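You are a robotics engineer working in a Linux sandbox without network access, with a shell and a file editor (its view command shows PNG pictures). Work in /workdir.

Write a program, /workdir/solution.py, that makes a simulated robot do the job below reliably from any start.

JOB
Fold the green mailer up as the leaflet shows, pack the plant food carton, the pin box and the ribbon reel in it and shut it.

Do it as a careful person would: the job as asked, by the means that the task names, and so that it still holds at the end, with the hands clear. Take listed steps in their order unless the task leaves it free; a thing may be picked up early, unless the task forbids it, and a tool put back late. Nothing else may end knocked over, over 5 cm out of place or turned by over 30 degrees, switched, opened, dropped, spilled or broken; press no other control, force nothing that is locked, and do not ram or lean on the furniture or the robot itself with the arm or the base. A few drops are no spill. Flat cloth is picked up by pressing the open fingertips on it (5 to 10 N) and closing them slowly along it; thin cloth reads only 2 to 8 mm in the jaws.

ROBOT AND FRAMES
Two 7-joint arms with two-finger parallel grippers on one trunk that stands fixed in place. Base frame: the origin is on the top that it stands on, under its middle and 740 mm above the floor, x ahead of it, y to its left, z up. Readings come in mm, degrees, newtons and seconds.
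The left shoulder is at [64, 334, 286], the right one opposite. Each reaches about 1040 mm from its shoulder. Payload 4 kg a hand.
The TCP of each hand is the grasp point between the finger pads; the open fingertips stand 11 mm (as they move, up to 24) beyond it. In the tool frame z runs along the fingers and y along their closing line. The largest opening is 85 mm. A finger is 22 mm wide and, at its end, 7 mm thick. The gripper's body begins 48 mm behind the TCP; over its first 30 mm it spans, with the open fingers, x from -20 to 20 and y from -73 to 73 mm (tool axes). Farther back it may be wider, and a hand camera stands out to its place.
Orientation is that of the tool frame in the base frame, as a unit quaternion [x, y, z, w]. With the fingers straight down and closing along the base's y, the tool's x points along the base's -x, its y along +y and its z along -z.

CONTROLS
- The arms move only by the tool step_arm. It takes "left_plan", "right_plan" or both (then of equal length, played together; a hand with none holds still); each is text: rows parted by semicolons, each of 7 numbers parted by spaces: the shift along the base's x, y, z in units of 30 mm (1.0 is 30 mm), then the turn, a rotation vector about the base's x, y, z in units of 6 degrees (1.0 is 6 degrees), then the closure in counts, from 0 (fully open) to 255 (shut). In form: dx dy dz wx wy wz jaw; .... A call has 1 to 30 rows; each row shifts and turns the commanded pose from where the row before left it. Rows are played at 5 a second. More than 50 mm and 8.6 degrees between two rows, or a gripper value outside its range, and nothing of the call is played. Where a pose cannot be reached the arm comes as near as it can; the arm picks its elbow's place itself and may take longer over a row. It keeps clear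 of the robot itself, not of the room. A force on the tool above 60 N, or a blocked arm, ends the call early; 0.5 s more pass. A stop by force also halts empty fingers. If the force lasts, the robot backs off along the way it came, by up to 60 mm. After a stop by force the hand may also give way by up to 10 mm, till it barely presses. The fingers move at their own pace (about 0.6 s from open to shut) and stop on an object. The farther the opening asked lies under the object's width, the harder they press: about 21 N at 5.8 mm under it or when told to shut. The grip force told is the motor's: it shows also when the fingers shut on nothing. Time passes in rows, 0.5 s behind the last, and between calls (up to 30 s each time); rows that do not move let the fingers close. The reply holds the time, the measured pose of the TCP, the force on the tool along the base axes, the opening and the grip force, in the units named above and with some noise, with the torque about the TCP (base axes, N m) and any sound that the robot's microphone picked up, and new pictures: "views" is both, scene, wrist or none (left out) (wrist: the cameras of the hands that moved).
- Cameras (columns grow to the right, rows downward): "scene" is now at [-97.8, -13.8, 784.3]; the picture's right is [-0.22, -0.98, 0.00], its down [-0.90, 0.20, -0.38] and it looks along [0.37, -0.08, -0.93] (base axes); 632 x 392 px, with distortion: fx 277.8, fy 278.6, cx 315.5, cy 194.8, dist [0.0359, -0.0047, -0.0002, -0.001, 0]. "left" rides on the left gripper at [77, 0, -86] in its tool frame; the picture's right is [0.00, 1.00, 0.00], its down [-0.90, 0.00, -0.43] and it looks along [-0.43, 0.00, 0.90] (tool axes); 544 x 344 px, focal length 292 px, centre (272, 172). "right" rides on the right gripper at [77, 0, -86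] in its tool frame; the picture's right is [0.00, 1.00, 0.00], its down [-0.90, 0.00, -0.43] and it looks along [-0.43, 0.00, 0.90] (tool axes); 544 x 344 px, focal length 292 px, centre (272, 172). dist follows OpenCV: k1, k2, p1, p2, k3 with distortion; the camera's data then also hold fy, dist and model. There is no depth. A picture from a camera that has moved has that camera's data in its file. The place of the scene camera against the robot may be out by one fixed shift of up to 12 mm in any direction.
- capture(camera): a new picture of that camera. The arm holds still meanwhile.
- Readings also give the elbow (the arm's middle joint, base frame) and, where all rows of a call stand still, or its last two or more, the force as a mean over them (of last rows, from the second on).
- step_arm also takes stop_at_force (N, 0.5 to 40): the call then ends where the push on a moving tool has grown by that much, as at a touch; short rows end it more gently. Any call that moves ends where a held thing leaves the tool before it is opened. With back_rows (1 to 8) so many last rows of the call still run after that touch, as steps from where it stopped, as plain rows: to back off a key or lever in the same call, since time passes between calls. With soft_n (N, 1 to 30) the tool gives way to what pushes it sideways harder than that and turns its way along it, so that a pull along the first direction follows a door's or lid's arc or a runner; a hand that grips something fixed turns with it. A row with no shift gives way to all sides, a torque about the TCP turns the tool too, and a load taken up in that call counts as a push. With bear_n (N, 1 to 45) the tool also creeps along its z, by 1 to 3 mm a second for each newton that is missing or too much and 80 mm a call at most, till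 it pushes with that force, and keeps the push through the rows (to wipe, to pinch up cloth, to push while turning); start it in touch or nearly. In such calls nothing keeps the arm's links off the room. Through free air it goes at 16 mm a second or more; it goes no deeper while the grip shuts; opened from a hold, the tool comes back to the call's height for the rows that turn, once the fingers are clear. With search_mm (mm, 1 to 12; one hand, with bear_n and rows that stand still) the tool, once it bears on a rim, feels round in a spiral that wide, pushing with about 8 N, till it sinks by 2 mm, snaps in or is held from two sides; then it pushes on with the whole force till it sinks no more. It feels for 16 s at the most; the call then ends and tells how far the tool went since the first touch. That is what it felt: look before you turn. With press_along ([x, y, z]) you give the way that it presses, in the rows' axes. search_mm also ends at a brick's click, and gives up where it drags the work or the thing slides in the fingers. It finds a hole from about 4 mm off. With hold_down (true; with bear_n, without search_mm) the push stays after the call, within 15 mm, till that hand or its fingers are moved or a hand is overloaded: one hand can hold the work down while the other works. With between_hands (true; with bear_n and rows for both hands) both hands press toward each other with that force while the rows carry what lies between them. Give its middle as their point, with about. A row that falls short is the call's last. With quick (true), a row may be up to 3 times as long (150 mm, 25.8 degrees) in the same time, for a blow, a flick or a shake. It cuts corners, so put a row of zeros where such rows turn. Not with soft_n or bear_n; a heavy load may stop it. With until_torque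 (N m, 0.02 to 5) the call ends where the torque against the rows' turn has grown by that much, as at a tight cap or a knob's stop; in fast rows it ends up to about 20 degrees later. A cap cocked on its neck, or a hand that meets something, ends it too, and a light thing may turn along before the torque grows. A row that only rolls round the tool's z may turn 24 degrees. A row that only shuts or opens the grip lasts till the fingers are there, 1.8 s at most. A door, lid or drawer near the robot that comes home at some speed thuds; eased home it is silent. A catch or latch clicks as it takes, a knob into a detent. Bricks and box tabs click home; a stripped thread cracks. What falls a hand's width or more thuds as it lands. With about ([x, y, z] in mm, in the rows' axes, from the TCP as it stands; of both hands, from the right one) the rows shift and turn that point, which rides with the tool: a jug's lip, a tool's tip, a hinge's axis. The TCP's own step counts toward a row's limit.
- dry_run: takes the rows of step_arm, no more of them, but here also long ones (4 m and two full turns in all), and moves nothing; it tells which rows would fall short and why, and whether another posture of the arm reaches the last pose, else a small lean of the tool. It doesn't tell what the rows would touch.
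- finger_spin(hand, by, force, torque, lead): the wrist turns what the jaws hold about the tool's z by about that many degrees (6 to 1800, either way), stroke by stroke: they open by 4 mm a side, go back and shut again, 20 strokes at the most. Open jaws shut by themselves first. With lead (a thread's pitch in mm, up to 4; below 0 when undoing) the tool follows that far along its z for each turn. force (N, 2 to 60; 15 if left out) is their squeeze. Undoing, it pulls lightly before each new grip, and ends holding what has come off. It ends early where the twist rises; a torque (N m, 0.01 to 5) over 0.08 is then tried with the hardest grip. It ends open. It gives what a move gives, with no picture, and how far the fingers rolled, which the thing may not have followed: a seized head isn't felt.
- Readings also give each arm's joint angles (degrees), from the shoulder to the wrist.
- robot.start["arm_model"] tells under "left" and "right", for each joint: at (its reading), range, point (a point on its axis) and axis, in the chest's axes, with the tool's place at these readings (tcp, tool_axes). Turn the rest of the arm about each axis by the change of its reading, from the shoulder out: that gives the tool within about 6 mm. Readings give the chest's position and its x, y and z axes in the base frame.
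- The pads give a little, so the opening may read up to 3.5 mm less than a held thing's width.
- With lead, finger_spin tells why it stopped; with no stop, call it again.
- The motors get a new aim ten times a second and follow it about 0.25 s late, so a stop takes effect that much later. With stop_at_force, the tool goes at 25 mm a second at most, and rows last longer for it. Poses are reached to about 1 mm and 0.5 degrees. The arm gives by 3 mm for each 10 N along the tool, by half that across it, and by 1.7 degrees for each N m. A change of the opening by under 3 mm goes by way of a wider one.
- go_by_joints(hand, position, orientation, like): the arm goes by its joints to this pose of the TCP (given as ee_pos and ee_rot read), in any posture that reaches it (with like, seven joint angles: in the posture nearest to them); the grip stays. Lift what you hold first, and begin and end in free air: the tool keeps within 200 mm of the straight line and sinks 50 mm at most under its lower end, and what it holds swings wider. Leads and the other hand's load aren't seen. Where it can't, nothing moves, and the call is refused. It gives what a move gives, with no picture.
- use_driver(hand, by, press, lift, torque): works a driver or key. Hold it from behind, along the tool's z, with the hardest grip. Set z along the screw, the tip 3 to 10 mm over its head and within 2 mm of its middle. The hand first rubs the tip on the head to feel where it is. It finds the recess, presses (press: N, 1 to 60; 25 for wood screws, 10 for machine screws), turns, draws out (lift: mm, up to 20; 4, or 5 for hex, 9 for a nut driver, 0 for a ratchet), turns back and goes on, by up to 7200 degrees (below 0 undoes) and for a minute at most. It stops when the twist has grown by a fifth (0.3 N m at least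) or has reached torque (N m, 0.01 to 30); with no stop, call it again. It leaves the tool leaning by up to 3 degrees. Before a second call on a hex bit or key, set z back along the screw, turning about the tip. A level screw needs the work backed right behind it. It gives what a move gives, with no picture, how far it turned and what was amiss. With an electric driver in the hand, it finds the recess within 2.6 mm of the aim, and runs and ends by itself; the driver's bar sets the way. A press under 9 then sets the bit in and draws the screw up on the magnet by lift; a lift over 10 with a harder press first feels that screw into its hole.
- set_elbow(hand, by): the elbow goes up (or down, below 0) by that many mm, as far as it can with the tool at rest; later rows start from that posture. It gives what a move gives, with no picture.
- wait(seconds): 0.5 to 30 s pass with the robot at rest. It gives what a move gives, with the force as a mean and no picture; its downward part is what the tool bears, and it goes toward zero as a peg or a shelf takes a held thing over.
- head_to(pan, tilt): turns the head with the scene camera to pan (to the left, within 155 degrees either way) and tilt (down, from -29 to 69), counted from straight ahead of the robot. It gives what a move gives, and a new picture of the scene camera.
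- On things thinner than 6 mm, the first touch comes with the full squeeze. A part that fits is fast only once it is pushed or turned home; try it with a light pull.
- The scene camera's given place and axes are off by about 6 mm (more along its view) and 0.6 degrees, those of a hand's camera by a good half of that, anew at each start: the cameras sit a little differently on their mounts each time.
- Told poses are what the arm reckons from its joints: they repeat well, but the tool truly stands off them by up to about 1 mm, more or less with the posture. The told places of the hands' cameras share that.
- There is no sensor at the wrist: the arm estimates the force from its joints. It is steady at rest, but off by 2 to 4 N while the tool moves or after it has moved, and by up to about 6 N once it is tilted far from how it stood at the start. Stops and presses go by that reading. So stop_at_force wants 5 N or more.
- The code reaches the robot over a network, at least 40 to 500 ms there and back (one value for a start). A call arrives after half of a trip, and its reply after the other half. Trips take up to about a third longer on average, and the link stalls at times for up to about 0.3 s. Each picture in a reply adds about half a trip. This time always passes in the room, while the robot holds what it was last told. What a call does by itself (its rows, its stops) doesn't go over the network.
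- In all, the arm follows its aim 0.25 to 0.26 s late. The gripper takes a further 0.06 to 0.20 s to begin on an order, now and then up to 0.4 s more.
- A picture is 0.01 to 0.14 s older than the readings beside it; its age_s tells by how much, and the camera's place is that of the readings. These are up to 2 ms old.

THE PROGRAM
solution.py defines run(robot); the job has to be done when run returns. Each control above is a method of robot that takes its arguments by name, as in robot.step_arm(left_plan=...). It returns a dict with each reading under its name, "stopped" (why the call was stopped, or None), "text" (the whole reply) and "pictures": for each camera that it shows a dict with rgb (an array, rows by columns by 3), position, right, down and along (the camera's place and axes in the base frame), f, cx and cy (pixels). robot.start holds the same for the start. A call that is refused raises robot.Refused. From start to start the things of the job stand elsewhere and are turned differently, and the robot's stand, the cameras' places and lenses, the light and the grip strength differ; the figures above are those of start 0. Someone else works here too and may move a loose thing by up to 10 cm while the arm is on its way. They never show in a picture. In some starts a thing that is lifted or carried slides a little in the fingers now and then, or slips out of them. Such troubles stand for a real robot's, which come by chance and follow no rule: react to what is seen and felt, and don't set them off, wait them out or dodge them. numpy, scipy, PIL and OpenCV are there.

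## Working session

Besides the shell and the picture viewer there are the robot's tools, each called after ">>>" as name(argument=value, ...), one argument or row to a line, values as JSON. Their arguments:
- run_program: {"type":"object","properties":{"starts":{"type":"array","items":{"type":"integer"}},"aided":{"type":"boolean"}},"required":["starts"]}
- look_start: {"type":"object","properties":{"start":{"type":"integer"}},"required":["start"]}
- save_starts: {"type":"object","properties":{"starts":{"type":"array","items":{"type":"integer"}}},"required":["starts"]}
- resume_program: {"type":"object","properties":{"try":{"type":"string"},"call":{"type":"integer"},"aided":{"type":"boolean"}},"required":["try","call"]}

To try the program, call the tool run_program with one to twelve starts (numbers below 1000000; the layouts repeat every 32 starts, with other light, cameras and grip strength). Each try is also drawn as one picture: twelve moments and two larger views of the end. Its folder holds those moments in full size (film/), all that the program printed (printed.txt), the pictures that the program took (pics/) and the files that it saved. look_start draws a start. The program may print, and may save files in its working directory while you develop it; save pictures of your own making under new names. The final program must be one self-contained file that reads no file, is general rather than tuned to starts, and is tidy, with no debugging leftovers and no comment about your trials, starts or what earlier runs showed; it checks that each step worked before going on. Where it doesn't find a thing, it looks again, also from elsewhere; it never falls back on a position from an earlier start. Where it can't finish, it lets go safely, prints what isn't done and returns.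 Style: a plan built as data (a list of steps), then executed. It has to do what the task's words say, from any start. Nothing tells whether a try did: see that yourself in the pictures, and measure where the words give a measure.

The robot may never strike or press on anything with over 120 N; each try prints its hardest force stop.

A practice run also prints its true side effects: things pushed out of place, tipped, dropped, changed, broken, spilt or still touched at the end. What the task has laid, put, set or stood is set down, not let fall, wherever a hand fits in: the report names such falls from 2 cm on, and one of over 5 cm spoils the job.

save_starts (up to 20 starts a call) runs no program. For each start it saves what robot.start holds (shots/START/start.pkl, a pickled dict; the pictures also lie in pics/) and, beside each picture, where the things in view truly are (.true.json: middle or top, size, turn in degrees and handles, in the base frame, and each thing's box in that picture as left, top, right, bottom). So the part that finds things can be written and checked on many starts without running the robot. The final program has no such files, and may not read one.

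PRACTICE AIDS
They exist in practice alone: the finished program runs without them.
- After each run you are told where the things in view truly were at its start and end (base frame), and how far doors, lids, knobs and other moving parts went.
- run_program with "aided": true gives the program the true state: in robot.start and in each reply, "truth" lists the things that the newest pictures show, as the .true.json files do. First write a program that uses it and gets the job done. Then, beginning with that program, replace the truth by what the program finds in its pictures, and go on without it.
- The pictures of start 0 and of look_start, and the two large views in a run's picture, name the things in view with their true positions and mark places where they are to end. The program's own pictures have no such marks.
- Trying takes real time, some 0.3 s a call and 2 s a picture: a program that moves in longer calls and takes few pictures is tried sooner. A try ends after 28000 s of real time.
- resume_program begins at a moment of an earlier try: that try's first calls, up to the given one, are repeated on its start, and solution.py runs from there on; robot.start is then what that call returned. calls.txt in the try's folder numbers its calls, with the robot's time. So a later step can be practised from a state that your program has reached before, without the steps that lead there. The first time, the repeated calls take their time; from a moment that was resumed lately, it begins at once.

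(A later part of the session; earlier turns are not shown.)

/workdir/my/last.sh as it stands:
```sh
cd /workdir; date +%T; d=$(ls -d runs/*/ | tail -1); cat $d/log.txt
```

```bash
sh /workdir/my/last.sh | grep -v -E ' (up|back) t'
```

```text
15:14:19
1 ready t=5 | l (345,-166,318) e(0,0,-1) F(-1,2,1) w85 q(-13,97,1,78,-6) | r (-255,-135,320) e(0,0,1) F(0,0,0) w85 q(-26,97,3,78,-8)  
2 hold t=10 | r (-1,11,3) e(-1,1,3) F(-1,2,7) w86 q(-19,128,37,19,-90)  
3 drag t=12 | r (0,10,3) e(0,0,3) F(-4,-2,4) w86 q(-17,127,34,20,-98)  
4 SEE [226.0, -37.0, 2.0] yaw 92.0 tilt 0 
6 hold t=16 | r (0,10,3) e(0,0,6) F(-2,1,17) w86 q(-17,128,35,19,-94)  
7 drag t=18 | r (-1,7,2) e(-1,-2,5) F(-3,-4,12) w87 q(-18,124,33,22,-103)  
8 SEE [194.0, -14.0, 2.0] yaw 92.0 tilt 0 
10 hold t=23 | l (151,-140,129) e(1,0,-1) F(0,1,1) w0 q(-22,121,9,44,-46) | r (-65,32,2) e(1,0,6) F(-2,1,20) w62 q(-16,138,31,12,-94)  
11 press t=24 | r (-65,32,2) e(1,0,8) F(-2,1,24) w62 q(-15,138,31,12,-95)  
12 front feel t=28 | l (-20,-137,0) e(0,-4,1) F(-1,-5,4) w0 q(-15,117,10,15,-59)  
edge 69.0
13 front lift t=30 | l (-20,-98,58) e(0,1,-1) F(-2,0,1) w0 q(-20,118,9,22,-64)  
14 SEE [194.0, -14.0, 2.0] yaw 92.0 tilt 0 
15 front fold t=35 | l (73,-24,41) e(1,1,-1) F(-2,1,1) w0 q(-37,133,-1,18,-43)  
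17 SEE [194.0, -14.0, 2.0] yaw 92.0 tilt 0 
19 ear t=45 | l (63,-33,37) e(0,0,-1) F(-2,1,0) w0 q(-28,121,10,35,-64)  
21 SEE [194.0, -14.0, 2.0] yaw 92.0 tilt 0 
24 SEE [194.0, -14.0, 2.0] yaw 92.0 tilt 0 
25 bear feel t=55 | l (147,76,5) e(5,1,1) F(10,-1,7) w0 q(-31,134,1,26,-49)  
edge 51.5
26 bear lift t=58 | l (122,76,48) e(3,1,0) F(4,0,8) w0 q(-36,130,-4,36,-51)  
27 SEE [194.0, -14.0, 2.0] yaw 92.0 tilt 0 RBE=58 
28 bear fold t=62 | l (62,75,21) e(0,0,-1) F(0,2,3) w0 q(-38,129,-5,25,-48)  
30 SEE [194.0, -15.0, 2.0] yaw 92.0 tilt 0 RBE=156 
32 inner feel t=71 | l (241,2,3) e(4,1,1) F(6,0,10) w0 q(-26,139,16,25,-43)  
edge 65.6
33 inner lift t=74 | l (198,2,65) e(2,2,2) F(6,0,11) w0 q(-36,133,6,40,-44)  
34 SEE [194.0, -15.0, 2.0] yaw 92.0 tilt 0 RIW=62 RWT=6 
37 SEE [194.0, -15.0, 2.0] yaw 92.0 tilt 0 RIW=27 RBE=89 
38 SEE [194.0, -15.0, 2.0] yaw 92.0 tilt 0 RIW=27 RBE=89 
39 hold t=80 | l (65,32,3) e(-1,0,6) F(1,2,20) w62 q(-17,133,28,15,-98) | r (-150,-140,130) e(0,0,0) F(-1,0,-1) w0 q(-40,120,18,46,-48)  
40 press t=80 | l (65,32,2) e(-1,0,8) F(1,3,25) w63 q(-17,133,28,15,-98)  
41 ear t=85 | r (-63,-34,39) e(1,-1,1) F(-1,-1,0) w0 q(-34,123,18,36,-65)  
43 SEE [194.0, -15.0, 2.0] yaw 92.0 tilt 0 RBE=89 RIW=27 
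46 SEE [194.0, -15.0, 2.0] yaw 92.0 tilt 0 RBE=89 RIW=27 
47 bear feel t=95 | r (-146,76,5) e(-4,1,1) F(-13,-3,3) w0 q(-34,135,11,29,-51)  
edge 50.4
48 bear lift t=97 | r (-120,75,49) e(-2,0,2) F(-7,-1,6) w0 q(-41,132,6,38,-53)  
49 SEE [193.0, -14.0, 2.0] yaw 92.0 tilt 0 LBE=59 RBE=89 RIW=27 
50 bear fold t=102 | r (-62,74,22) e(0,-1,0) F(-2,-1,1) w0 q(-42,131,6,27,-52)  
52 SEE [193.0, -15.0, 2.0] yaw 92.0 tilt 0 LBE=154 RBE=89 RIW=27 
54 inner feel t=111 | r (-241,-1,3) e(-3,-1,1) F(-12,-4,3) w0 q(-32,137,27,31,-47)  
edge 65.7
55 inner lift t=114 | r (-198,-1,66) e(-1,0,3) F(-5,-1,8) w0 q(-43,132,15,43,-45)  
56 SEE [193.0, -14.0, 2.0] yaw 92.0 tilt 0 LIW=61 RBE=89 LWT=7 RIW=27 
59 SEE [193.0, -14.0, 2.0] yaw 92.0 tilt 0 RBE=89 LIW=27 RIW=27 
60 SEE [193.0, -14.0, 2.0] yaw 92.0 tilt 0 RBE=89 LIW=27 RIW=27 LBE=88 
```

```bash
cd /workdir; ls; cat my/lib0.py
```

```text
log.txt
my
pics
runs
shots
solution.py
start0
import numpy as np, json
from scipy.spatial.transform import Rotation as R, Slerp
def V(*a): return np.array(a,float)
def unit(v): v=np.array(v,float); return v/np.linalg.norm(v)
def Rz(d): return R.from_euler('z',d,degrees=True).as_matrix()
def Rx(d): return R.from_euler('x',d,degrees=True).as_matrix()
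def Ry(d): return R.from_euler('y',d,degrees=True).as_matrix()
def sind(a): return np.sin(np.radians(a))
def cosd(a): return np.cos(np.radians(a))
def tool(z,x):
    z=unit(z); x=np.array(x,float); x=unit(x-z*(x@z)); return np.stack([x,np.cross(z,x),z],1)
def look_pose(cam, target, up):
    a=unit(np.array(target,float)-np.array(cam,float))
    r=unit(np.cross(a,up)); d=np.cross(a,r)
    M=np.stack([r,d,a],1)@np.array([[0,1,0],[-0.9026,0,-0.4305],[-0.4305,0,0.9026]])
    return np.array(cam)-M@np.array([77,0,-86.]),M
def tip_ext(w):
    return np.sqrt(57.15**2-(w/2-5.0)**2)-43.1+11
LOG=open('log.txt','w')
import time; T0=time.time()
def log(*a): print(*a,file=LOG,flush=True)
def f3(v): return '('+','.join(str(int(round(x))) for x in v)+')'
class Rig:
    def __init__(s,robot):
        s.robot=robot; s.fake='Fake' in str(type(robot)); s.o=V(0,0,0); s.M=np.eye(3); s.r=robot.start; s.cmd={}; s.jaw={}; s.T={}; s.n=0
        for h in('left','right'):
            s.sync(h); w=s.r[h+'_grip_width']; s.jaw[h]=255 if (w<2 or s.r[h+'_gripper_force']>5) else max(0,255*(1-w/85))
        s.note(s.r)
    def note(s,r):
        for t in r.get('truth',[]) or []: s.T[t['name'].replace('green mailer ','')]=t
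    def meas(s,h): return np.array(s.r[h+'_ee_pos']),R.from_quat(s.r[h+'_ee_rot']).as_matrix()
    def sync(s,h): s.cmd[h]=s.meas(h)
    def frame(s,fake=None):
        if s.fake:
            if fake: s.o=V(fake[0],fake[1],0); s.M=Rz(fake[2])
            return
        m=s.T['green mailer']; s.o=V(m['centre'][0],m['centre'][1],0); s.M=Rz(m['yaw'])
    def W(s,tip,z=(0,0,-1),x=(0,1,0),w=0,n=None):
        M=s.M@tool(z,x); p=s.o+s.M@np.array(tip,float)-M[:,2]*tip_ext(max(w,0))
        return (p,M,float(np.clip(255*(1-w/85),0,255)),n)
    def rows(s,h,wps,v,w):
        p,M=s.cmd[h]; j=s.jaw[h]; out=[]
        for (q,N,k,n) in wps:
            rv=R.from_matrix(N@M.T).as_rotvec(degrees=True)
            n=max(n or 1,int(np.ceil(max(np.linalg.norm(q-p)/v,np.linalg.norm(rv)/w))))
            for i in range(n): out.append([*((q-p)/n/30),*(rv/n/6),j+(k-j)*(i+1)/n])
            p,M,j=q,N,k
        s.cmd[h]=(p,M); s.jaw[h]=j
        return out
    def go(s,tag='',left=None,right=None,v=30,w=7,**kw):
        P={h:s.rows(h,x,v,w) for h,x in(('left',left),('right',right)) if x}
        n=max(map(len,P.values()))
        for h in P: P[h]+=[[0]*6+[s.jaw[h]]]*(n-len(P[h]))
        for i in range(0,n,30):
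            a={h+'_plan':';'.join(' '.join(f'{x:.4f}' for x in r[:6])+f' {r[6]:.0f}' for r in P[h][i:i+30]) for h in P}
            s.r=s.robot.step_arm(**a,**kw); s.note(s.r); s.n+=1
            s.rep(tag,P)
            if any('out of reach' in k for k in s.r): raise SystemExit
            if s.r['stopped']: break
        if s.r['stopped'] or 'bear_n' in kw or 'soft_n' in kw:
            for h in P: s.sync(h)
        return s.r
    def rep(s,tag,hands=('left','right')):
        r=s.r; o=f"{s.n} {tag} t={r['clock']:.0f}"
        if s.fake: return log(o,s.robot.info)
        for h in hands:
            p,M=s.meas(h); w=r[h+'_grip_width']
            o+=f" | {h[0]} {f3((p+M[:,2]*tip_ext(w)-s.o)@s.M)} e{f3((p-s.cmd[h][0])@s.M)} F{f3(np.array(r[h+'_wrist_force'])@s.M)} w{w:.0f} q{f3(r[h+'_joint angles'][2:])}"
        ex={k:v for k,v in r.items() if v and k not in s.robot.start and k not in('truth','pictures') and 'allow a turn' not in k and 'mean force' not in k and not k.startswith('stopped')}
        log(o,(r['stopped'] or '')[:90],ex or '')
    def joints(s,h,wp,like=None):
        kw={'like':like} if like else {}
        s.r=s.robot.go_by_joints(hand=h,position=list(wp[0]),orientation=list(R.from_matrix(wp[1]).as_quat()),**kw); s.n+=1; s.cmd[h]=wp[:2]; s.rep('joints',[h]); s.sync(h)
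    def see(s,cam='scene'):
        if s.fake: return
        r=s.robot.capture(camera=cam); s.note(r); s.n+=1
        o=''
        for t in r.get('truth',[]):
            n=t['name']
            if n=='green mailer': o=f"{t['centre']} yaw {t['yaw']} tilt {t['tilt']} "+o
            elif 'now' in t and abs(t['now'])>0.6: o+=''.join(w[0] for w in n.split()[2:]).upper()+f"={t['now']:.0f} "
        log(s.n,'SEE',o); return r
```

```bash
cd /workdir; cat my/ops0.py; cat my/e2.py; cat my/fake.py; cat my/last.sh; ls my runs
```

```text
HAND={1:'left',-1:'right'}
def ori(side=0,front=0,cam=0):
    """top of tool leans to +X by side, to the front by front; camera looks from the front, turned toward +X by cam"""
    z=-unit([np.tan(np.radians(side)),-np.tan(np.radians(front)),1])
    return R.align_vectors([z],[[0,0,-1]])[0].as_matrix()@tool((0,0,-1),(sind(cam),-cosd(cam),0))
def ori2(side=0,front=0,cam=0):
    return Ry(side)@Rx(front)@tool((0,0,-1),(sind(cam),-cosd(cam),0))
def ext(M,n,w=0): return 11*abs(M[:,0]@n)+(6+w/2)*abs(M[:,1]@n)
Z=V(0,0,1)
def T(g,tip,M,w=0,n=None): return g.W(tip,M[:,2],M[:,0],w,n)
def cur(g,h):
    p,M=g.cmd[h]; w=85*(1-g.jaw[h]/255); return (p+M[:,2]*tip_ext(w)-g.o)@g.M,g.M.T@M,w
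def up(g,h,z=110):
    t,M,w=cur(g,h); return T(g,(t[0],t[1],max(z,t[2])),M,w)
def hold(g,x,y,M,w=70,press=8):
    z=3+ext(M,Z,w)
    return [T(g,(x,y,110),M,w),T(g,(x,y,z+12),M,w),T(g,(x,y,z-press),M,w,4)]
def flap(g,hinge,out,Rr,M,over=5,top=65):
    hinge=V(*hinge,0); out=V(*out,0)
    def P(u,z,n=None,M=M): return T(g,hinge+out*(u+ext(M,out))+Z*(z+ext(M,Z)),M,0,n)
    r=Rr-over
    a=[P(Rr+8,110),P(Rr+8,12),P(Rr+6,-2,3),P(r,-2,3),P(r,-2,1)]+[P(r*cosd(a),-2+r*sind(a)) for a in [3,7,12]+list(range(18,top+1,8))]
    return a
def fold(g,hinge,out,Rr,M,to,top=65,r=None,a0=15):
    hinge=V(*hinge,1.5); out=V(*out,0); r=r or Rr-13
    def P(a,r,n=None):
        c=hinge+r*(out*cosd(a)+Z*sind(a))+1.5*(out*sind(a)-Z*cosd(a))
        return T(g,c+out*ext(M,out)+Z*ext(M,Z),M,0,n)
    f=[P(top,Rr+8),P(45,Rr+12),P(a0,Rr+12),P(a0+5,Rr-4)]+[P(a,np.interp(a,[a0+5,70],[Rr-4,r])) for a in np.linspace(a0+15,to,11)]
    b=[P(a,r) for a in np.linspace(to,to*0.6-3,5)[1:]]+[P(to*0.6-8,Rr+25)]
    return f,b
def crease(g,h,name,hinge,out,Rr,M,to,r=None,over=5):
    g.go(name+' lift',**{h:flap(g,hinge,out,Rr,M,over)}); g.see()
    f,b=fold(g,hinge,out,Rr,M,to,r=r)
    g.go(name+' fold',**{h:f}); dwell(g); g.see()
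    g.go(name+' back',**{h:b+[]}); g.go('up',**{h:[up(g,h)]}); g.see(h)
def dwell(g,t=3):
    if not g.fake: g.robot.wait(seconds=t); g.n+=1
def front_ear(g,s,to=152):
    h=HAND[s]; M=ori(0,12)
    def P(a,r=34):
        d=V(s*cosd(a),sind(a),0); n=V(s*sind(a),-cosd(a),0)
        return T(g,V(s*90,-59,38)+d*r+n*(1.5+ext(M,n)),M)
    p=P(-22)
    g.go('ear',**{h:[(p[0]+Z*70,*p[1:]),p]+[P(a) for a in np.linspace(-10,to,14)]}); dwell(g); g.see()
    g.go('back',**{h:[P(a) for a in np.linspace(to,80,5)[1:]]}); g.go('up',**{h:[up(g,h)]}); g.see(h)
def ready(g):
    P={}
    for h,s in(('left',1),('right',-1)):
        p,M=g.cmd[h]; d=np.sign(g.r[h+'_joint angles'][6])*s; q=V(400,s*300,330)
        P[h]=[(p+(q-p)*k/3,Rz(60*k*d)@M,0,None) for k in(1,2,3)]
    g.go('ready',w=8.3,**P)
def press(g,h,N=25):
    for i in range(3):
        f=g.r[h+'_wrist_force'][2]
        if g.fake or abs(f-N)<4: return
        p,M=g.cmd[h]; g.go('press',**{h:[(p-Z*np.clip((N-f)/2.6,-5,5),M,g.jaw[h],2)]})
def lift(g,h,name,hinge,out,Rr,M,top=62,over=3):
    hinge=V(*hinge,0); out=V(*out,0)
    def P(u,z,n=None): return T(g,hinge+out*(u+ext(M,out))+Z*(z+ext(M,Z)),M,0,n)
    g.go(name+' feel',**{h:[P(Rr+8,100),P(Rr+8,12),P(Rr+6,-2,3),P(Rr-4,-2,4)]})
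    p,N=g.meas(h); u=((p+N[:,2]*tip_ext(0)-g.o)@g.M-hinge)@out-ext(M,out); log('edge',round(u,1))
    r=u-over
    g.go(name+' lift',**{h:[P(r,-2)]+[P(r*cosd(a),-2+r*sind(a)+2*sind(a)) for a in [3,7,12]+list(np.linspace(18,top,7))]}); g.see()
def crease(g,h,name,hinge,out,Rr,M,to,hinge2=None,M2=None):
    lift(g,h,name,hinge,out,Rr,M)
    f0,b=fold(g,hinge,out,Rr,M,to)
    f,b=fold(g,hinge2 or hinge,out,Rr,M if M2 is None else M2,to)
    g.go(name+' fold',**{h:f0[:2]+f[1:]}); dwell(g); g.see()
    g.go(name+' back',**{h:b+[(b[-1][0]+Z*20,*b[-1][1:])]})
def drag(g,h,at,goal,M,N=15,v=10):
    g.go('hold',**{h:hold(g,*at,M,85,N/3)}); press(g,h,N)
    t,M,w=cur(g,h); o0=g.o.copy(); a0=np.degrees(np.arctan2(g.M[1,0],g.M[0,0])); W=[]
    for k in np.linspace(0,1,5)[1:]:
        g.o=o0+(V(*goal[:2],0)-o0)*k; g.M=Rz(a0+(goal[2]-a0)*k); W.append(T(g,t,M,w))
    g.go('drag',v=v,**{h:W}); g.see(); g.frame()
def run(robot):
    g=Rig(robot); g.frame((252,-53,93)); ready(g)
    drag(g,'right',(0,10),(215,-25,90),ori(0,0),10,10)
    g.go('up',right=[up(g,'right',20)])
    drag(g,'right',(0,10),(182,0,90),ori(0,0),20,10)
    g.go('up',right=[up(g,'right',20)])
    for s in(1,-1):
        g.frame(); h=HAND[s]; o=HAND[-s]
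        g.go('hold',**{h:[T(g,(s*150,-140,130),ori(0,0))],o:hold(g,-s*66,32,ori(0,3),60)}); press(g,o)
        if s==1: crease(g,h,'front',(-20,-56.5),(0,-1),69,ori(12,0),142,(72,-56.5),ori(15,15))
        front_ear(g,s,158)
        crease(g,h,'bear',(s*90,75),(s,0),50,ori(0,30),160,None,ori(s*8,30))
        lift(g,h,'inner',(s*169.2,0),(s,0),66,ori(0,22),70)
        t,M,w=cur(g,h); g.go('up',**{h:[T(g,t+V(s*6,0,10),M),T(g,t+V(s*10,0,60),M)]})
        g.go('up',**{o:[up(g,o)]}); g.see(); g.see(o)
"""kinematic stand-in for the robot: reports reach and clearance margins"""
import numpy as np, pickle, sys, runpy
from scipy.spatial.transform import Rotation as R
SH={'left':np.array([60,330,285.6]),'right':np.array([60,-330,285.6])}
def unit(v): return v/np.linalg.norm(v)
def arm(h,p,M):
    Wc=p-309.4*M[:,2]; d=Wc-SH[h]; D=np.linalg.norm(d); u=d/D
    up=unit(np.array([0,0,1.])-u*u[2]); c=np.clip((420.8**2+D*D-314.3**2)/(2*420.8*D),-1,1)
    E=SH[h]+420.8*(c*u+np.sqrt(1-c*c)*up); f=unit(Wc-E); n=np.cross(up,u)
    q6=np.degrees(np.arccos(np.clip(f@M[:,2],-1,1))); a6=unit(np.cross(f,M[:,2]))
    q5=np.degrees(np.arctan2(np.cross(n,a6)@f,n@a6))
    out=np.cross(M[:,2],a6); q7=np.degrees(np.arctan2(np.cross(out,M[:,0])@M[:,2],out@M[:,0]))
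    return D,q5,q6,q7,E,Wc
def spheres(h,p,M,w):
    D,q5,q6,q7,E,Wc=arm(h,p,M); s=w/2
    L=[(0,k*(s+4),8,12) for k in(1,-1)]+[(0,k*(s+18),-28,18) for k in(1,-1)]+[(0,k*48,-62,24) for k in(1,-1)]+[(0,0,z,44) for z in(-100,-135,-170,-205,-240,-275,-309)]+[(72,0,-92,26),(55,25,-165,25),(55,-25,-165,25)]
    L=np.array(L,float); o=[np.c_[p+L[:,:3]@M.T,L[:,3]]]
    for a,b in((Wc,E),(E,SH[h])): o.append(np.c_[np.linspace(a,b,9),np.full(9,48)])
    return np.vstack(o)
class Fake:
    class Refused(Exception): pass
    def __init__(s,st):
        s.start=pickle.load(open(f'shots/{st}/start.pkl','rb')); s.s=dict(s.start); s.fake=True; s.info=''
    def pose(s,h): return np.array(s.s[h+'_ee_pos']),R.from_quat(s.s[h+'_ee_rot']).as_matrix()
    def step_arm(s,left_plan=None,right_plan=None,**k):
        P={h:[list(map(float,r.split())) for r in t.split(';')] for h,t in(('left',left_plan),('right',right_plan)) if t}
        Q={h:[] for h in P}; gap=[];mast=[];leaf=[]
        for i in range(len(next(iter(P.values())))):
            for h in P:
                r=np.array(P[h][i]); p,M=s.pose(h); p=p+r[:3]*30; M=R.from_rotvec(r[3:6]*6,degrees=True).as_matrix()@M
                s.s[h+'_ee_pos']=p; s.s[h+'_ee_rot']=R.from_matrix(M).as_quat(); s.s[h+'_grip_width']=85*(1-r[6]/255); Q[h].append(arm(h,p,M)[:4])
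            A,B=[spheres(h,*s.pose(h),s.s[h+'_grip_width']) for h in SH]
            gap.append((np.linalg.norm(A[:,None,:3]-B[None,:,:3],axis=2)-A[:,None,3]-B[None,:,3]).min())
            C=np.vstack([A,B]); mast.append((np.hypot(C[:,0],C[:,1])-C[:,3]-np.where(C[:,2]-C[:,3]<125,75,25)).min())
            Cl=C[C[:,2]-C[:,3]<270]; leaf.append(((345+0.6*Cl[:,2]-Cl[:,0])/1.17-Cl[:,3]).min() if len(Cl) else 999)
            s.s['clock']+=0.2
        s.s['clock']=round(s.s['clock']+0.8,1)
        s.info=' '.join(f"{h[0]}:D{min(q[0] for q in Q[h]):.0f} q5 {max((q[1] for q in Q[h]),key=abs):.0f} q6 {min(q[2] for q in Q[h]):.0f}-{max(q[2] for q in Q[h]):.0f} q7 {max((q[3] for q in Q[h]),key=abs):.0f}" for h in P)+f" gap {min(gap):.0f} mast {min(mast):.0f} leaf {min(leaf):.0f}"
        return dict(s.s)
if __name__=='__main__':
    runpy.run_path('solution.py')['run'](Fake(int(sys.argv[1]))); print(open('log.txt').read())
cd /workdir; date +%T; d=$(ls -d runs/*/ | tail -1); cat $d/log.txt
my:
a.png
b.png
e1.py
e2.py
fake.py
geom.py
last.sh
lib0.py
ops0.py
sheet.py
tab.py

runs:
003_start4
004_start4
005_start25
006_start25
007_start25
008_start25
009_start25
010_start25
011_start25
012_start27
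013_start27
```

View /workdir/start0/pics/000_scene.png

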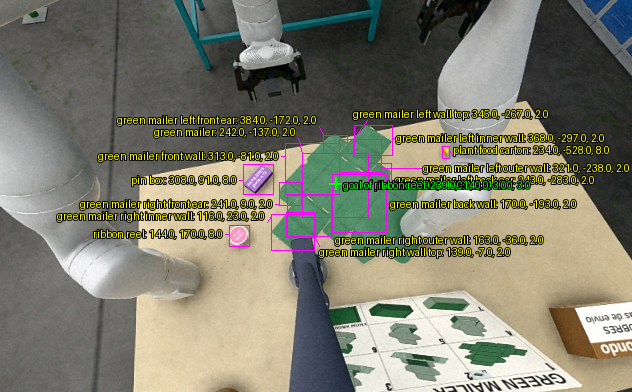

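```bash
cd /workdir; ls runs/013_start27 runs/013_start27/film runs/013_start27/pics | head -80; cat runs/013_start27/log.txt | cut -c1-260; cat runs/013_start27/calls.txt | head -70 | cut -c1-80
```

```text
runs/013_start27:
calls.txt
film
film.png
log.txt
pics
printed.txt
solution.py

runs/013_start27/film:
00_0s.png
01_12s.png
02_18s.png
03_30s.png
04_45s.png
05_55s.png
06_65s.png
07_74s.png
08_89s.png
09_105s.png
10_111s.png
11_116s.png

runs/013_start27/pics:
000_left.json
000_left.png
000_right.json
000_right.png
000_scene.json
000_scene.png
006_scene.json
006_scene.png
011_scene.json
011_scene.png
019_scene.json
019_scene.png
023_scene.json
023_scene.png
028_scene.json
028_scene.png
031_left.json
031_left.png
035_scene.json
035_scene.png
039_scene.json
039_scene.png
044_scene.json
044_scene.png
047_scene.json
047_scene.png
048_right.json
048_right.png
054_scene.json
054_scene.png
057_right.json
057_right.png
061_scene.json
061_scene.png
065_scene.json
065_scene.png
070_scene.json
070_scene.png
073_scene.json
073_scene.png
074_left.json
074_left.png
1 ready t=5 | l (345,-166,318) e(0,0,-1) F(-1,2,1) w85 q(-13,97,1,78,-6) | r (-255,-135,320) e(0,0,1) F(0,0,0) w85 q(-26,97,3,78,-8)  
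2 hold t=10 | r (-1,11,3) e(-1,1,3) F(-1,2,7) w86 q(-19,128,37,19,-90)  
3 drag t=12 | r (0,10,3) e(0,0,3) F(-4,-2,4) w86 q(-17,127,34,20,-98)  
4 SEE [226.0, -37.0, 2.0] yaw 92.0 tilt 0 
5 up t=13 | r (12,21,21) e(0,1,1) F(0,0,-1) w85 q(-20,126,31,23,-96)  
6 hold t=16 | r (0,10,3) e(0,0,6) F(-2,1,17) w86 q(-17,128,35,19,-94)  
7 drag t=18 | r (-1,7,2) e(-1,-2,5) F(-3,-4,12) w87 q(-18,124,33,22,-103)  
8 SEE [194.0, -14.0, 2.0] yaw 92.0 tilt 0 
9 up t=19 | r (14,20,19) e(-1,-1,-1) F(-1,0,0) w85 q(-20,124,31,24,-102) stopped in row 1 (right hand): the held thing left the tool; the commanded pose is now the 
10 hold t=23 | l (151,-140,129) e(1,0,-1) F(0,1,1) w0 q(-22,121,9,44,-46) | r (-65,32,2) e(1,0,6) F(-2,1,20) w62 q(-16,138,31,12,-94)  
11 press t=24 | r (-65,32,2) e(1,0,8) F(-2,1,24) w62 q(-15,138,31,12,-95)  
12 front feel t=28 | l (-20,-137,0) e(0,-4,1) F(-1,-5,4) w0 q(-15,117,10,15,-59)  
edge 69.0
13 front lift t=30 | l (-20,-98,58) e(0,1,-1) F(-2,0,1) w0 q(-20,118,9,22,-64)  
14 SEE [194.0, -14.0, 2.0] yaw 92.0 tilt 0 
15 front fold t=35 | l (73,-24,41) e(1,1,-1) F(-2,1,1) w0 q(-37,133,-1,18,-43)  
17 SEE [194.0, -14.0, 2.0] yaw 92.0 tilt 0 
18 front back t=41 | l (73,-89,116) e(1,0,-1) F(-3,1,1) w0 q(-42,119,-4,41,-38)  
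19 ear t=45 | l (63,-33,37) e(0,0,-1) F(-2,1,0) w0 q(-28,121,10,35,-64)  
21 SEE [194.0, -14.0, 2.0] yaw 92.0 tilt 0 
22 back t=50 | l (105,-26,37) e(0,1,-1) F(-1,2,1) w0 q(-29,127,11,31,-62)  
23 up t=51 | l (105,-27,109) e(0,1,0) F(-1,0,1) w0 q(-35,123,4,45,-57)  
24 SEE [194.0, -14.0, 2.0] yaw 92.0 tilt 0 
25 bear feel t=55 | l (147,76,5) e(5,1,1) F(10,-1,7) w0 q(-31,134,1,26,-49)  
edge 51.5
26 bear lift t=58 | l (122,76,48) e(3,1,0) F(4,0,8) w0 q(-36,130,-4,36,-51)  
27 SEE [194.0, -14.0, 2.0] yaw 92.0 tilt 0 RBE=58 
28 bear fold t=62 | l (62,75,21) e(0,0,-1) F(0,2,3) w0 q(-38,129,-5,25,-48)  
30 SEE [194.0, -15.0, 2.0] yaw 92.0 tilt 0 RBE=156 
31 bear back t=67 | l (100,75,102) e(0,0,-1) F(-1,1,0) w0 q(-46,131,-10,39,-45)  
32 inner feel t=71 | l (241,2,3) e(4,1,1) F(6,0,10) w0 q(-26,139,16,25,-43)  
edge 65.6
33 inner lift t=74 | l (198,2,65) e(2,2,2) F(6,0,11) w0 q(-36,133,6,40,-44)  
34 SEE [194.0, -15.0, 2.0] yaw 92.0 tilt 0 RIW=62 RWT=6 
35 up t=75 | l (206,0,122) e(0,0,-1) F(-2,1,1) w0 q(-43,130,0,52,-38)  
36 up t=76 | r (-66,32,23) e(0,0,-87) F(-1,0,0) w60 q(-23,137,31,18,-94) stopped in row 3 (right hand): the held thing left the tool; the commanded pose is now the 
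37 SEE [194.0, -15.0, 2.0] yaw 92.0 tilt 0 RIW=27 RBE=89 
38 SEE [194.0, -15.0, 2.0] yaw 92.0 tilt 0 RIW=27 RBE=89 
39 hold t=80 | l (65,32,3) e(-1,0,6) F(1,2,20) w62 q(-17,133,28,15,-98) | r (-150,-140,130) e(0,0,0) F(-1,0,-1) w0 q(-40,120,18,46,-48)  
40 press t=80 | l (65,32,2) e(-1,0,8) F(1,3,25) w63 q(-17,133,28,15,-98)  
41 ear t=85 | r (-63,-34,39) e(1,-1,1) F(-1,-1,0) w0 q(-34,123,18,36,-65)  
43 SEE [194.0, -15.0, 2.0] yaw 92.0 tilt 0 RBE=89 RIW=27 
44 back t=90 | r (-105,-27,38) e(0,0,0) F(0,-2,0) w0 q(-34,129,18,32,-62)  
45 up t=91 | r (-105,-28,110) e(1,-1,0) F(-1,-1,-1) w0 q(-44,124,10,47,-56)  
46 SEE [194.0, -15.0, 2.0] yaw 92.0 tilt 0 RBE=89 RIW=27 
47 bear feel t=95 | r (-146,76,5) e(-4,1,1) F(-13,-3,3) w0 q(-34,135,11,29,-51)  
edge 50.4
48 bear lift t=97 | r (-120,75,49) e(-2,0,2) F(-7,-1,6) w0 q(-41,132,6,38,-53)  
49 SEE [193.0, -14.0, 2.0] yaw 92.0 tilt 0 LBE=59 RBE=89 RIW=27 
50 bear fold t=102 | r (-62,74,22) e(0,-1,0) F(-2,-1,1) w0 q(-42,131,6,27,-52)  
52 SEE [193.0, -15.0, 2.0] yaw 92.0 tilt 0 LBE=154 RBE=89 RIW=27 
53 bear back t=107 | r (-101,75,103) e(0,0,1) F(-1,-1,1) w0 q(-53,132,-1,42,-47)  
54 inner feel t=111 | r (-241,-1,3) e(-3,-1,1) F(-12,-4,3) w0 q(-32,137,27,31,-47)  
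edge 65.7
55 inner lift t=114 | r (-198,-1,66) e(-1,0,3) F(-5,-1,8) w0 q(-43,132,15,43,-45)  
56 SEE [193.0, -14.0, 2.0] yaw 92.0 tilt 0 LIW=61 RBE=89 LWT=7 RIW=27 
57 up t=115 | r (-206,-1,123) e(0,-1,0) F(-2,-2,-2) w0 q(-51,129,8,55,-38)  
58 up t=116 | l (65,33,23) e(-1,1,-87) F(0,-1,0) w60 q(-23,132,28,20,-98) stopped in row 3 (left hand): the held thing left the tool; the commanded pose is now the  
59 SEE [193.0, -14.0, 2.0] yaw 92.0 tilt 0 RBE=89 LIW=27 RIW=27 
60 SEE [193.0, -14.0, 2.0] yaw 92.0 tilt 0 RBE=89 LIW=27 RIW=27 LBE=88 
1 5.4 s step_arm
2 9.9 s step_arm
3 12.1 s step_arm
4 12.1 s capture
5 12.9 s step_arm
6 15.9 s step_arm
7 18.0 s step_arm
8 18.1 s capture
9 19.2 s step_arm
10 22.8 s step_arm
11 23.8 s step_arm
12 27.5 s step_arm
13 30.3 s step_arm
14 30.4 s capture
15 34.9 s step_arm
16 38.5 s wait
17 38.6 s capture
18 40.6 s step_arm
19 45.1 s step_arm
20 48.7 s wait
21 48.7 s capture
22 50.1 s step_arm
23 51.3 s step_arm
24 51.3 s capture
25 54.7 s step_arm
26 57.5 s step_arm
27 57.5 s capture
28 61.8 s step_arm
29 65.3 s wait
30 65.4 s capture
31 67.4 s step_arm
32 71.1 s step_arm
33 73.9 s step_arm
34 73.9 s capture
35 75.1 s step_arm
36 76.2 s step_arm
37 76.2 s capture
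38 76.3 s capture
39 79.5 s step_arm
40 80.5 s step_arm
41 85.0 s step_arm
42 88.6 s wait
43 88.6 s capture
44 90.0 s step_arm
45 91.2 s step_arm
46 91.2 s capture
47 94.6 s step_arm
48 97.4 s step_arm
49 97.4 s capture
50 101.6 s step_arm
51 105.2 s wait
52 105.2 s capture
53 107.2 s step_arm
54 111.0 s step_arm
55 113.8 s step_arm
56 113.8 s capture
57 115.0 s step_arm
58 116.0 s step_arm
59 116.1 s capture
60 116.2 s capture
```

View /workdir/runs/013_start27/film.png

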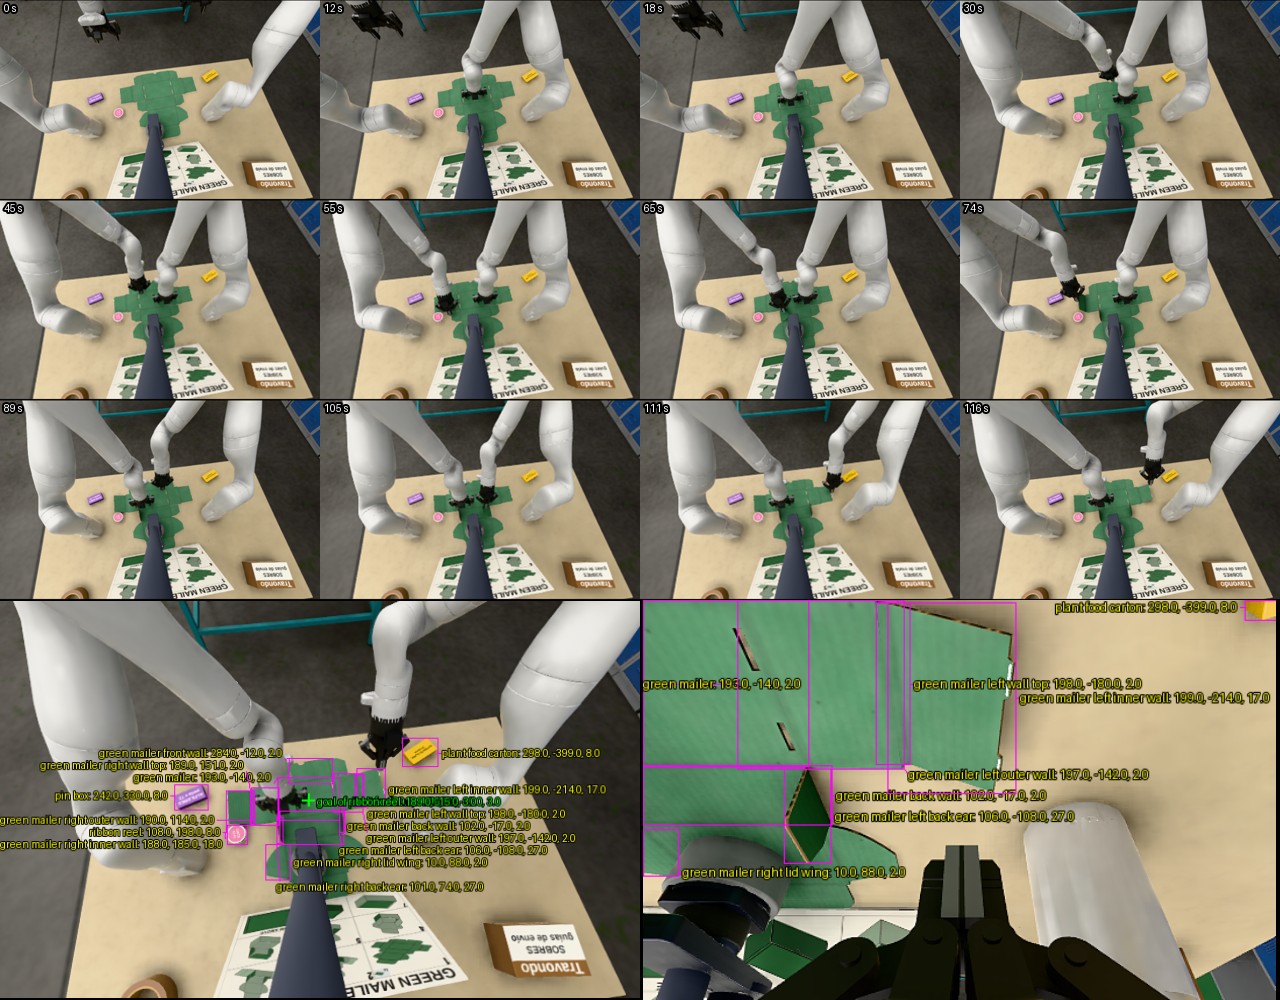

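```bash
cd /workdir; cat runs/013_start27/printed.txt | head -30; python3 -c "
import json
d=json.load(open('shots/0/pics/000_scene.true.json')) if False else None
"; ls shots/0 shots/0/pics 2>/dev/null; cat my/tab.py; cat my/geom.py; cat my/sheet.py
```

```text
shots/0:
pics
start.pkl

shots/0/pics:
000_left.json
000_left.png
000_left.true.json
000_right.json
000_right.png
000_right.true.json
000_scene.json
000_scene.png
000_scene.true.json
import pickle,json,numpy as np,cv2
def proj(p,P):
    P=P-p['position'];z=P@p['along'];x=P@p['right']/z;y=P@p['down']/z
    k1,k2,p1,p2,k3=p.get('dist',[0]*5);r2=x*x+y*y;f=1+k1*r2+k2*r2**2+k3*r2**3
    xd=x*f+2*p1*x*y+p2*(r2+2*x*x);yd=y*f+p1*(r2+2*y*y)+2*p2*x*y
    u=xd*p['f']+p['cx'];v=yd*p.get('fy',p['f'])+p['cy'];bad=(z<=0)|(r2>2.2)
    u[bad]=-1;v[bad]=-1
    return u.astype('f'),v.astype('f')
ims=[]
for s in range(32):
    d=pickle.load(open(f'shots/{s}/start.pkl','rb'));p=d['pictures']['scene']
    Y,X=np.meshgrid(np.arange(750,-750,-5.),np.arange(750,-250,-5.))
    o=cv2.remap(p['rgb'][...,::-1].copy(),*proj(p,np.stack([X,Y,0*X],-1)),cv2.INTER_LINEAR)
    for x in (0,200,400,600): cv2.line(o,(0,(750-x)//5),(300,(750-x)//5),(0,0,255),1)
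    cv2.line(o,(150,0),(150,200),(0,0,255),1)
    cv2.putText(o,str(s),(3,20),0,0.7,(255,255,0),2);ims.append(o)
A=[0,1,2,3,5,9,12,13,16,18,19,23,25,27,30,31];B=[s for s in range(32) if s not in A]
ims=[ims[s] for s in A]+[ims[0]*0]*2+[ims[s] for s in B]+[ims[0]*0]*2
cv2.imwrite('my/a.png',np.vstack([np.hstack(ims[i:i+6]) for i in range(0,36,6)]))
import json,pickle,collections
import numpy as np, cv2
acc=collections.defaultdict(lambda: collections.defaultdict(list))
for s in range(32):
    T={}
    for c in ['scene','left','right']:
        for t in json.load(open(f'shots/{s}/pics/000_{c}.true.json'))['things']: T[t['name']]=t
    m=T['green mailer']; a=np.radians(m['yaw']); Rm=np.array([[np.cos(a),-np.sin(a),0],[np.sin(a),np.cos(a),0],[0,0,1]])
    c=np.array(m['centre']);c[2]=0
    for n,t in T.items():
        if 'moves' in t:
            for k in ['centre','pivot']: acc[n][k].append((np.array(t[k])-c)@Rm)
            acc[n]['axis'].append(np.array(t['axis'])@Rm)
            if 'handles' in t: acc[n]['h'].append((np.array(t['handles'][0])-c)@Rm)
        if 'inside' in n: acc[n]['top'].append((np.array(t['top'])-c)@Rm)
for n in sorted(acc): print(n[13:],{k:np.mean(v,0).round(1).tolist() for k,v in acc[n].items()})
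# ortho
def ortho(png,c,yaw,sc=3):
    p=json.load(open(png[:-3]+'json')); im=cv2.imread(png)
    X,Y=np.meshgrid(np.arange(-260,260,1/sc),np.arange(320,-140,-1/sc))
    a=np.radians(yaw);P=np.stack([c[0]+X*np.cos(a)-Y*np.sin(a),c[1]+X*np.sin(a)+Y*np.cos(a),0*X+3],-1)-p['position']
    z=P@p['along'];u=P@p['right']/z*p['f']+p['cx'];v=P@p['down']/z*p['f']+p['cy']
    o=cv2.remap(im,u.astype('f'),v.astype('f'),cv2.INTER_CUBIC)
    o=cv2.convertScaleAbs(o,alpha=1.4)
    for x in range(-260,260,20):
        cv2.putText(o,str(x),((x+260)*sc-10,12),0,0.4,(0,0,255))
        for y in range(-140,321,20):
            cv2.circle(o,((x+260)*sc,(320-y)*sc),1,(0,0,255),-1)
            if x==-260: cv2.putText(o,str(y),(2,(320-y)*sc),0,0.4,(0,0,255))
    return o
cv2.imwrite('my/a.png',ortho('runs/003_start4/pics/013_left.png',[77,152],-86.3))
import sys
from PIL import Image
def sheet(paths,out,cols=3,scale=1.0):
    ims=[Image.open(p).convert('RGB') for p in paths]
    ims=[i.resize((int(i.width*scale),int(i.height*scale)),Image.LANCZOS) for i in ims]
    w=max(i.width for i in ims);h=max(i.height for i in ims)
    rows=(len(ims)+cols-1)//cols
    S=Image.new('RGB',(w*cols,h*rows))
    for k,i in enumerate(ims): S.paste(i,((k%cols)*w,(k//cols)*h))
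    S.save(out)
if __name__=='__main__':
    sheet(sys.argv[4:],sys.argv[1],int(sys.argv[2]),float(sys.argv[3]))
```

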